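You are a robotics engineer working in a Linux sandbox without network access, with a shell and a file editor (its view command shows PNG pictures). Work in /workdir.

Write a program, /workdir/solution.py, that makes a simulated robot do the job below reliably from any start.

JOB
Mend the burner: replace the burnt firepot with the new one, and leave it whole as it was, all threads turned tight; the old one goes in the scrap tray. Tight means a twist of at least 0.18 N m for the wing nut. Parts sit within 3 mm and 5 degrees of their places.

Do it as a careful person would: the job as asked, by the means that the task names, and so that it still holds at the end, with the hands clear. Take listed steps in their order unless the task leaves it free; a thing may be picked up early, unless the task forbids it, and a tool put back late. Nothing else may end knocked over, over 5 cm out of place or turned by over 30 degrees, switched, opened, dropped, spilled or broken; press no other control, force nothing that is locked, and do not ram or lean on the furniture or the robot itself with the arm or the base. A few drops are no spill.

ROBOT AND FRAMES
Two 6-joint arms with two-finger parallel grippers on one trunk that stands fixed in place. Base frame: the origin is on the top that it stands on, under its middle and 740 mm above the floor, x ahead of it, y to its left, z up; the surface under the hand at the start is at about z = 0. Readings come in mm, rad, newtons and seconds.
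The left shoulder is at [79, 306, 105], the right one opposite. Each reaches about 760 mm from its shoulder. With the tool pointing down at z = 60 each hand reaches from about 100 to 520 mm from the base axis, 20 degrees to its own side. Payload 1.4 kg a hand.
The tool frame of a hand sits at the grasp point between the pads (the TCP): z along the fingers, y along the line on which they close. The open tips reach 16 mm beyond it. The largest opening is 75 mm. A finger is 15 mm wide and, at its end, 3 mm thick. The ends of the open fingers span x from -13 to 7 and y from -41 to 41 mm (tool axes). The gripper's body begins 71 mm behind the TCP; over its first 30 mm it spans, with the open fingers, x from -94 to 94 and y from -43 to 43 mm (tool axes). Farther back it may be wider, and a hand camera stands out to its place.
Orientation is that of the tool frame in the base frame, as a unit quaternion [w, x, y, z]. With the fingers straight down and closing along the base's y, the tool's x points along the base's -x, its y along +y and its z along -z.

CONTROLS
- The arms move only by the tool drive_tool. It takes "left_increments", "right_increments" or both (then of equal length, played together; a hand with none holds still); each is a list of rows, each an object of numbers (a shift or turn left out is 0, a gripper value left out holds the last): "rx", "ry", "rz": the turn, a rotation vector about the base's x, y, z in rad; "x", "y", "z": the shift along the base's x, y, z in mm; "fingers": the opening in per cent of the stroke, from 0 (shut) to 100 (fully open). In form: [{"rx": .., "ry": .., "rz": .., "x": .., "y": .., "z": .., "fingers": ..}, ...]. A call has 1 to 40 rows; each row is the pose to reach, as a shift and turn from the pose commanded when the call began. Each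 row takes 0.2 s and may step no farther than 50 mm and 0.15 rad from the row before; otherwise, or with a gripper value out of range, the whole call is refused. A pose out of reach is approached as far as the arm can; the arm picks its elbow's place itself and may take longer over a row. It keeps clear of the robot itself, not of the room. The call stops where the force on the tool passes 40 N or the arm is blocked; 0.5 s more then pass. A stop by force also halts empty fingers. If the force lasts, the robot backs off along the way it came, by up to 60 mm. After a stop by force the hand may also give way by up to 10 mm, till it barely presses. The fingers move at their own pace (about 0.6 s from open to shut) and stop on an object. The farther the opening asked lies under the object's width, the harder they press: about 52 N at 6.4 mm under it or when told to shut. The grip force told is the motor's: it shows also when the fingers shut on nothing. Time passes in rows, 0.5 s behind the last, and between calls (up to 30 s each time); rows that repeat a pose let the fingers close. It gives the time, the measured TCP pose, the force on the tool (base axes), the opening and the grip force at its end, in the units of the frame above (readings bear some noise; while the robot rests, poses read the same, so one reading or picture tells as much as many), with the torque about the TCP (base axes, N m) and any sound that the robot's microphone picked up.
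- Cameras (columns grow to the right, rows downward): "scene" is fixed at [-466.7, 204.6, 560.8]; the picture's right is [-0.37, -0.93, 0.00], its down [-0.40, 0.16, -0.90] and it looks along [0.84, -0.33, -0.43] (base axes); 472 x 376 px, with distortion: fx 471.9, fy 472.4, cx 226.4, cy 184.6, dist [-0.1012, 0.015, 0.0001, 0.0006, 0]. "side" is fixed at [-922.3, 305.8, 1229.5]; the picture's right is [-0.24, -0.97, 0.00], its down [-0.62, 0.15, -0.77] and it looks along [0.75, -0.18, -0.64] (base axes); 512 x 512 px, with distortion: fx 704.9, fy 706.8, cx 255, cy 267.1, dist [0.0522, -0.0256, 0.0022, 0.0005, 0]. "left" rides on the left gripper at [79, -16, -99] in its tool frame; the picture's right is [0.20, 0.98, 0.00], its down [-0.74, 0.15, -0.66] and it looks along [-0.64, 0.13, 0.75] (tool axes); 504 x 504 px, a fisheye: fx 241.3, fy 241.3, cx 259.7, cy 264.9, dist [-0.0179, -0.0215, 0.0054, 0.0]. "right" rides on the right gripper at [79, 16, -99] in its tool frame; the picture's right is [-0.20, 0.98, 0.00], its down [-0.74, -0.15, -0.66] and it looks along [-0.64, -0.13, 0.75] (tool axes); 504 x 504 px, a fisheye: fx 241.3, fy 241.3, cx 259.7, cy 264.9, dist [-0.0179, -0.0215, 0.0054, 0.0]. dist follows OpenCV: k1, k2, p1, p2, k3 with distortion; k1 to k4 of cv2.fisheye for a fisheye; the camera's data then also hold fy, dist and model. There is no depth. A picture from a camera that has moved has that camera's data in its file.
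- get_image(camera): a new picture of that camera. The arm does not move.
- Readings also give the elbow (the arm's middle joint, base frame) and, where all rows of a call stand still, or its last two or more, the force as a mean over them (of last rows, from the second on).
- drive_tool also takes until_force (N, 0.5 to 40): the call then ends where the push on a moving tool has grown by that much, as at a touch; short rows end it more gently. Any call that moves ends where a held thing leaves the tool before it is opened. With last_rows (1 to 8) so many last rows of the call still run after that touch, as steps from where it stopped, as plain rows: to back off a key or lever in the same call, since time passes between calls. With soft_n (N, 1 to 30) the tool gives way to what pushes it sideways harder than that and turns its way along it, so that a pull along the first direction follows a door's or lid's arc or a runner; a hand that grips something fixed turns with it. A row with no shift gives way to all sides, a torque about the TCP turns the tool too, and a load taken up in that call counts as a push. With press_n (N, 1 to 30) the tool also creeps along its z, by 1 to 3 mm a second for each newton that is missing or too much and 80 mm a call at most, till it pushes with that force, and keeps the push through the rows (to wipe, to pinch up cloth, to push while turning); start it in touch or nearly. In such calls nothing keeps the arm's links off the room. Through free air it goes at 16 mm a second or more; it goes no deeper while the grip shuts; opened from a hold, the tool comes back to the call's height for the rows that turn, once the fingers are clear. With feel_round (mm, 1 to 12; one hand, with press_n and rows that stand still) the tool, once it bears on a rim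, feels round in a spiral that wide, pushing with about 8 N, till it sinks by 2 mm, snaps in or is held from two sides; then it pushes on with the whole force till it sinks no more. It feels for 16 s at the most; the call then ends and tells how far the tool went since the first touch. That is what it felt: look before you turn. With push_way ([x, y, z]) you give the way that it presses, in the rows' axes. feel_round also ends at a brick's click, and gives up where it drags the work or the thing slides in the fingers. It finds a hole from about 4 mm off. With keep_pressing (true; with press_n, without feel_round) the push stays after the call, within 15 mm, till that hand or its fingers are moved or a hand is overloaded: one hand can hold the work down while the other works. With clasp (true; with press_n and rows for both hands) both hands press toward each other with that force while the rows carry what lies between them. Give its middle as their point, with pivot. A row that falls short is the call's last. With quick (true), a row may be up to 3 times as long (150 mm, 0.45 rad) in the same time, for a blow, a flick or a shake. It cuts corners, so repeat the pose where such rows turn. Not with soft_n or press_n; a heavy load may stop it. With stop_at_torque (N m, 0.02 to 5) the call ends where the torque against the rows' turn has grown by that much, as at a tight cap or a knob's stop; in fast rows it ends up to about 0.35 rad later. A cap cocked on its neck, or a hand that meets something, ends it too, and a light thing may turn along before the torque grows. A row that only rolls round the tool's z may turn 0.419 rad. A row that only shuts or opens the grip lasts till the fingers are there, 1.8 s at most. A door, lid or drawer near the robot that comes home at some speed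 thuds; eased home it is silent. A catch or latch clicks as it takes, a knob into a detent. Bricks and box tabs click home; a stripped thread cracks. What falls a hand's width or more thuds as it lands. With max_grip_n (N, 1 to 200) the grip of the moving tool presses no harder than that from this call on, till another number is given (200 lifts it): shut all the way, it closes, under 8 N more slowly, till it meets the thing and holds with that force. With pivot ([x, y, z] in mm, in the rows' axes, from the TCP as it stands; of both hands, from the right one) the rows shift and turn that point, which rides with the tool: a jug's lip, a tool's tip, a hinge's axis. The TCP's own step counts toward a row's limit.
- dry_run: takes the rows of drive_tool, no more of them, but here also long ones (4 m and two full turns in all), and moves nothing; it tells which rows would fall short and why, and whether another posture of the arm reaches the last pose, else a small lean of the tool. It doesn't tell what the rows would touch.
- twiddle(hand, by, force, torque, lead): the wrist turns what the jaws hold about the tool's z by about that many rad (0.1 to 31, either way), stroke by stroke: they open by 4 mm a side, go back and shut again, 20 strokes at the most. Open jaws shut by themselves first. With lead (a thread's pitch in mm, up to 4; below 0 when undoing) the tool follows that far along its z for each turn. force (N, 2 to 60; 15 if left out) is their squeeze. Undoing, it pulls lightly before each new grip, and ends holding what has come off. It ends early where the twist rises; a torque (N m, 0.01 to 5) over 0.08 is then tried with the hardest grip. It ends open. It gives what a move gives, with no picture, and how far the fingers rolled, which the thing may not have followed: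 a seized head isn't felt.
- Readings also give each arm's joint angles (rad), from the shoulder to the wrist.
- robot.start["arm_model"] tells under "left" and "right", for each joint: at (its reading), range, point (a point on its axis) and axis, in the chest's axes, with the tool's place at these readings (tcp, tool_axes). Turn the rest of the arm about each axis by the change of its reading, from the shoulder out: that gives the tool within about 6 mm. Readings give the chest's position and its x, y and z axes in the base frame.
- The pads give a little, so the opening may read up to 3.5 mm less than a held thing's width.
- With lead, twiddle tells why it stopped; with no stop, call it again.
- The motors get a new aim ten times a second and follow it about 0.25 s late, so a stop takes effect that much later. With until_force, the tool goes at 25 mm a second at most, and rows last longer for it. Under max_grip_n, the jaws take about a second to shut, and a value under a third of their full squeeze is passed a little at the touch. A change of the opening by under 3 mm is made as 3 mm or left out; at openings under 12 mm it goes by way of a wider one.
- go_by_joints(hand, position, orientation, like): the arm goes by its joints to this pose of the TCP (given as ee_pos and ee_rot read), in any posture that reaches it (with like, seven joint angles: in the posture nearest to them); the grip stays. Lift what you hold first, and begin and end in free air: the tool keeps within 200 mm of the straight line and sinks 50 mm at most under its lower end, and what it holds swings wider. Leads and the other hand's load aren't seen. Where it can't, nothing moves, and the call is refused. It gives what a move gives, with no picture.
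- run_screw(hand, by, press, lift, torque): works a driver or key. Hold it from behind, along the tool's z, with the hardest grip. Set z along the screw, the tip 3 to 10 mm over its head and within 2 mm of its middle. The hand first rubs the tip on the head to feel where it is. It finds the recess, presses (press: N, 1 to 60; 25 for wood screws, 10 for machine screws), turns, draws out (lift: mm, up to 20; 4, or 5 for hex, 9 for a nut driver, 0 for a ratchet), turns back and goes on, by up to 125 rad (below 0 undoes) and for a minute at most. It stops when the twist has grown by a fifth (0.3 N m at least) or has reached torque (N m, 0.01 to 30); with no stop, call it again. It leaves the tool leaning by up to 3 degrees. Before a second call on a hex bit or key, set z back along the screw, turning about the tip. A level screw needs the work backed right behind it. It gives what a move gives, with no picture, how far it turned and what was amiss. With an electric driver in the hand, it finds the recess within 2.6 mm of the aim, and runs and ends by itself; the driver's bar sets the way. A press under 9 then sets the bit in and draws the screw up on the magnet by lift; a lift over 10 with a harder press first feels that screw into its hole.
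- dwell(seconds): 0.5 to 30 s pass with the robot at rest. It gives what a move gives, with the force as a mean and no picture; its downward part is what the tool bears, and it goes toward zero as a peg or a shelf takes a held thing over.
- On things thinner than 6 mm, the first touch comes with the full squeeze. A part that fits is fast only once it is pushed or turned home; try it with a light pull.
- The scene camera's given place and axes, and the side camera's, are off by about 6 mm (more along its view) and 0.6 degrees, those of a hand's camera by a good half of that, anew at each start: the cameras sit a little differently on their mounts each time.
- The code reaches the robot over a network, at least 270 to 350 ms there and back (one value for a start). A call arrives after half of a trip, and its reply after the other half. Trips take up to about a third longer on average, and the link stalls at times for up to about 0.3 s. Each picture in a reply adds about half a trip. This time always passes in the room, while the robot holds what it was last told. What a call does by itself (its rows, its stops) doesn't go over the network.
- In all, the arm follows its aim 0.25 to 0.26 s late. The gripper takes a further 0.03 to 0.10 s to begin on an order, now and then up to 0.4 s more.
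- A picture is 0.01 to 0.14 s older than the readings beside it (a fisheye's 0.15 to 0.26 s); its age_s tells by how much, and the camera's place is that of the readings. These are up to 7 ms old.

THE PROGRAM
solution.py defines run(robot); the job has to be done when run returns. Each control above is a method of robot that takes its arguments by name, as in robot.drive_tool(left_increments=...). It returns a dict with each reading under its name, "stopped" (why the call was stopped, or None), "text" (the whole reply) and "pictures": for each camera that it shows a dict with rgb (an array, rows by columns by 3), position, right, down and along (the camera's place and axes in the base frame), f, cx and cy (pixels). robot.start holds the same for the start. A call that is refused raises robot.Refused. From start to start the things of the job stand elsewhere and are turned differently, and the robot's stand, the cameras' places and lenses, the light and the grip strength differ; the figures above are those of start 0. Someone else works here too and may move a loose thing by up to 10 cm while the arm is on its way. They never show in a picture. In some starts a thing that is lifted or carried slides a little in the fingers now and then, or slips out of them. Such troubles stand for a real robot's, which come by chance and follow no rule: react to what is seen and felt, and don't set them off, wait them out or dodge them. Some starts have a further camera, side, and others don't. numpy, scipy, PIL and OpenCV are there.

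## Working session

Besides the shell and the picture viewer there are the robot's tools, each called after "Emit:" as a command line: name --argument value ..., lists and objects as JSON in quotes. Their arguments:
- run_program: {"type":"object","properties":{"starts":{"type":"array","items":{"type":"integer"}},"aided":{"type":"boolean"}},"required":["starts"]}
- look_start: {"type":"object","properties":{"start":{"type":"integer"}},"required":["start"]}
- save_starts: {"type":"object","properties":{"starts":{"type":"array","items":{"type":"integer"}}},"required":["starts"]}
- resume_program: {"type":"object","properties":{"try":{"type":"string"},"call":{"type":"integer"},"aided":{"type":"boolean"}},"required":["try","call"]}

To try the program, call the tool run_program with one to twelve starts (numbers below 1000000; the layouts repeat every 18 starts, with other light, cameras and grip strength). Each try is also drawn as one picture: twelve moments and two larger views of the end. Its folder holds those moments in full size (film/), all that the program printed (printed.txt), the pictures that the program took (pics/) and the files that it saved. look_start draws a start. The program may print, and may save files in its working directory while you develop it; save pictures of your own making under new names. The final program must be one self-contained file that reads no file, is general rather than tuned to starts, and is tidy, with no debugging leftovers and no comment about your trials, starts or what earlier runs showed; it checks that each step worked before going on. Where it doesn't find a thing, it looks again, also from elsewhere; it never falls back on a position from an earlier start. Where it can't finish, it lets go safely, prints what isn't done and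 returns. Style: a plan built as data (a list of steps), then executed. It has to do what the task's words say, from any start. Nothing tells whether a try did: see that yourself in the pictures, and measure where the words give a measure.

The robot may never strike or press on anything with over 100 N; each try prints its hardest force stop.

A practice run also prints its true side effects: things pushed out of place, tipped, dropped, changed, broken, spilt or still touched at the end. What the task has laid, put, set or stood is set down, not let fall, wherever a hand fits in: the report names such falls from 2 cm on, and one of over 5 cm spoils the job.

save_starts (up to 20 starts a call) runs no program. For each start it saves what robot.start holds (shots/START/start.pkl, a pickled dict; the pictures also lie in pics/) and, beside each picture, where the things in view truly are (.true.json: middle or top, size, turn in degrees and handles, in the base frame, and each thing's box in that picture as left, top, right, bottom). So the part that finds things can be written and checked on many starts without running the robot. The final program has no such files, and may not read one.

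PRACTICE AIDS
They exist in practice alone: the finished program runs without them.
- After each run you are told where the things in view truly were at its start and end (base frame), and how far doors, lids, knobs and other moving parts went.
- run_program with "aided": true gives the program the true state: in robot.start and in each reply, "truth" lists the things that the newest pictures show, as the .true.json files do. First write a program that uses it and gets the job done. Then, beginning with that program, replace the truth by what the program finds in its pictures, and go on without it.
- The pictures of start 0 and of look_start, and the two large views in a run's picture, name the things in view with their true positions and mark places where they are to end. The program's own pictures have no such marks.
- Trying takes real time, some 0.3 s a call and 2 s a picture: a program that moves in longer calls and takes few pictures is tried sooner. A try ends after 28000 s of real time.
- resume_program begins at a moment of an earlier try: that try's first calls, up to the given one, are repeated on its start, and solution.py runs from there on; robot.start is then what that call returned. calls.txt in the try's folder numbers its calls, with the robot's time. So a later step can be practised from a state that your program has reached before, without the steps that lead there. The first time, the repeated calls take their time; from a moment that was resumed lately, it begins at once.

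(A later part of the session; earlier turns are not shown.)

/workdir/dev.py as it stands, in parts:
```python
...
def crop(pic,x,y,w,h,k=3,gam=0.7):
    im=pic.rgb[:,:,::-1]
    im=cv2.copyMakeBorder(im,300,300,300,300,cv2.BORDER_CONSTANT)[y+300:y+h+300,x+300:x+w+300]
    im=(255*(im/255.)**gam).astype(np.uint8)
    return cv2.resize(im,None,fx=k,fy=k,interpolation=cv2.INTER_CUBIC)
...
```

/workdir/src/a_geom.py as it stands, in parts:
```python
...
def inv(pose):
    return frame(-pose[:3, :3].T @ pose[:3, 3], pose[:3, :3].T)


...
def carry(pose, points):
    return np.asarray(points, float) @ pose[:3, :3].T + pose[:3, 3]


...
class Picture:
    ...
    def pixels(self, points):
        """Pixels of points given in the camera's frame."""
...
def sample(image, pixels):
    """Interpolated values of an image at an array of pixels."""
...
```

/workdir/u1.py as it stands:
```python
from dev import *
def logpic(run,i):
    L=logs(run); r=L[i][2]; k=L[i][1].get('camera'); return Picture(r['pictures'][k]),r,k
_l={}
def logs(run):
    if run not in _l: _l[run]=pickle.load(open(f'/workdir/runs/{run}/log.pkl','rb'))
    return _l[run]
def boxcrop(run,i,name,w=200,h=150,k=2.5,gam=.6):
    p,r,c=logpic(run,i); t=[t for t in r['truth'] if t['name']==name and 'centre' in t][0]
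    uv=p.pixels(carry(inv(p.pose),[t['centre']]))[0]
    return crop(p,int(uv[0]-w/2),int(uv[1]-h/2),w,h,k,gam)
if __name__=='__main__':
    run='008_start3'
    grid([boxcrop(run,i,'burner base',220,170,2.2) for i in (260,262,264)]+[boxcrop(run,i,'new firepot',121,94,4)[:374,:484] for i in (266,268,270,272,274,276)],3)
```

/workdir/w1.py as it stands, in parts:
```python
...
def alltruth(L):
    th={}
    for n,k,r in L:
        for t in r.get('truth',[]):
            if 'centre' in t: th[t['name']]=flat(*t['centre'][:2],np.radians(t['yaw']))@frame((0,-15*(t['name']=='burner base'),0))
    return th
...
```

View /workdir/pics/z.png

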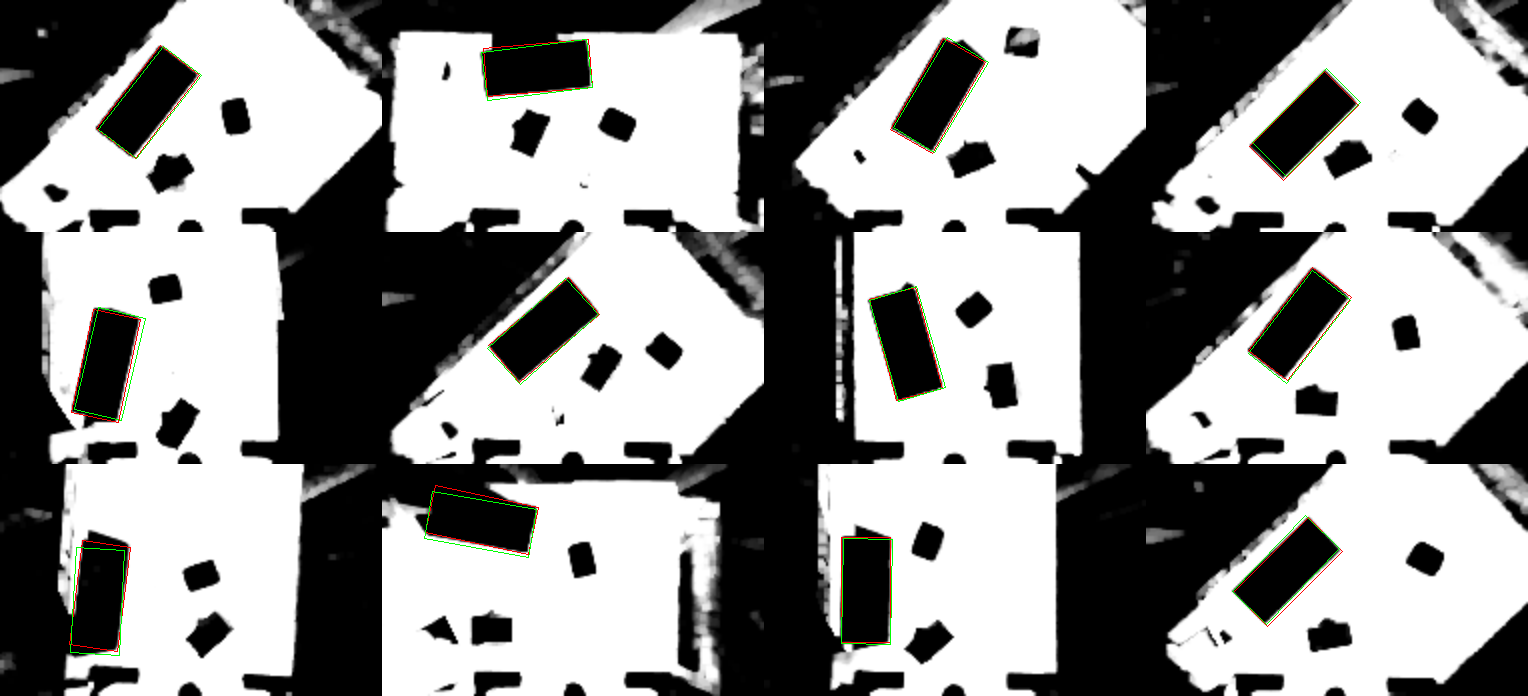

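```bash
cd /workdir && cat > v5.py <<'E'
from u7 import *
from u1 import logs,logpic
import glob
# rectify the leaflet from the best close view
from w1 import alltruth
best=[]
for run,j in (('007_start4',0),('007_start11',0),('007_start8',0)):
    L=logs(run); i=[i for i,(n,k,r) in enumerate(L) if n=='get_image'][j]; p=logpic(run,i)[0]; T=alltruth(L)['leaflet']
    u,v=np.meshgrid(np.linspace(-240,240,720),np.linspace(1.1,-.15,540)); P=np.dstack([u,-96.5+142.5*v,264*v])
    best.append((255*(sample(p.rgb,p.pixels(carry(inv(p.pose)@T,P)))[...,::-1]/255.)**.7).astype(np.uint8))
fs=[f for f in F if f['name']=='new firepot' and f['poses'][f['key']][1] is None]
ims=[]
for f in fs[:24:3]:
    uv=f['pic'].pixels(carry(f['poses'][f['key']][0],[0,0,40])); ims.append(crop(f['pic'],int(uv[0]-72),int(uv[1]-54),144,108,2.5,.7))
cv2.imwrite('pics/z.png',np.vstack([np.hstack(best[1:]),np.hstack(ims[:4]),np.hstack(ims[4:8])]))
E
python v5.py
```

```text
Traceback (most recent call last):
  File "/workdir/v5.py", line 15, in <module>
    cv2.imwrite('pics/z.png',np.vstack([np.hstack(best[1:]),np.hstack(ims[:4]),np.hstack(ims[4:8])]))
                                                                               ~~~~~~~~~^^^^^^^^^^
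ValueError: need at least one array to concatenate
```

View /workdir/pics/z.png

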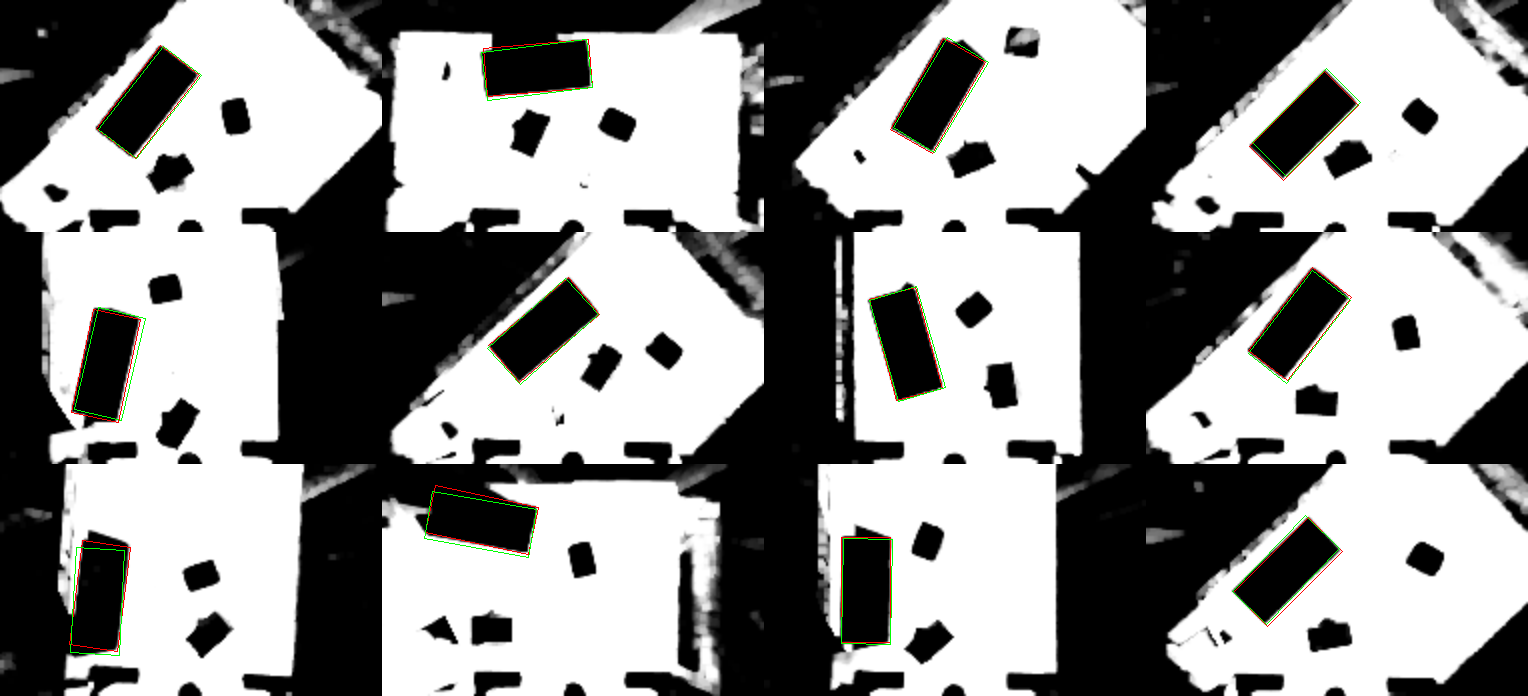

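```bash
cd /workdir && sed -i 's/for f in fs\[:24:3\]:/print(len(fs))\nfor f in (fs*3)[:8]:/' v5.py && python v5.py
```

```text
12
```

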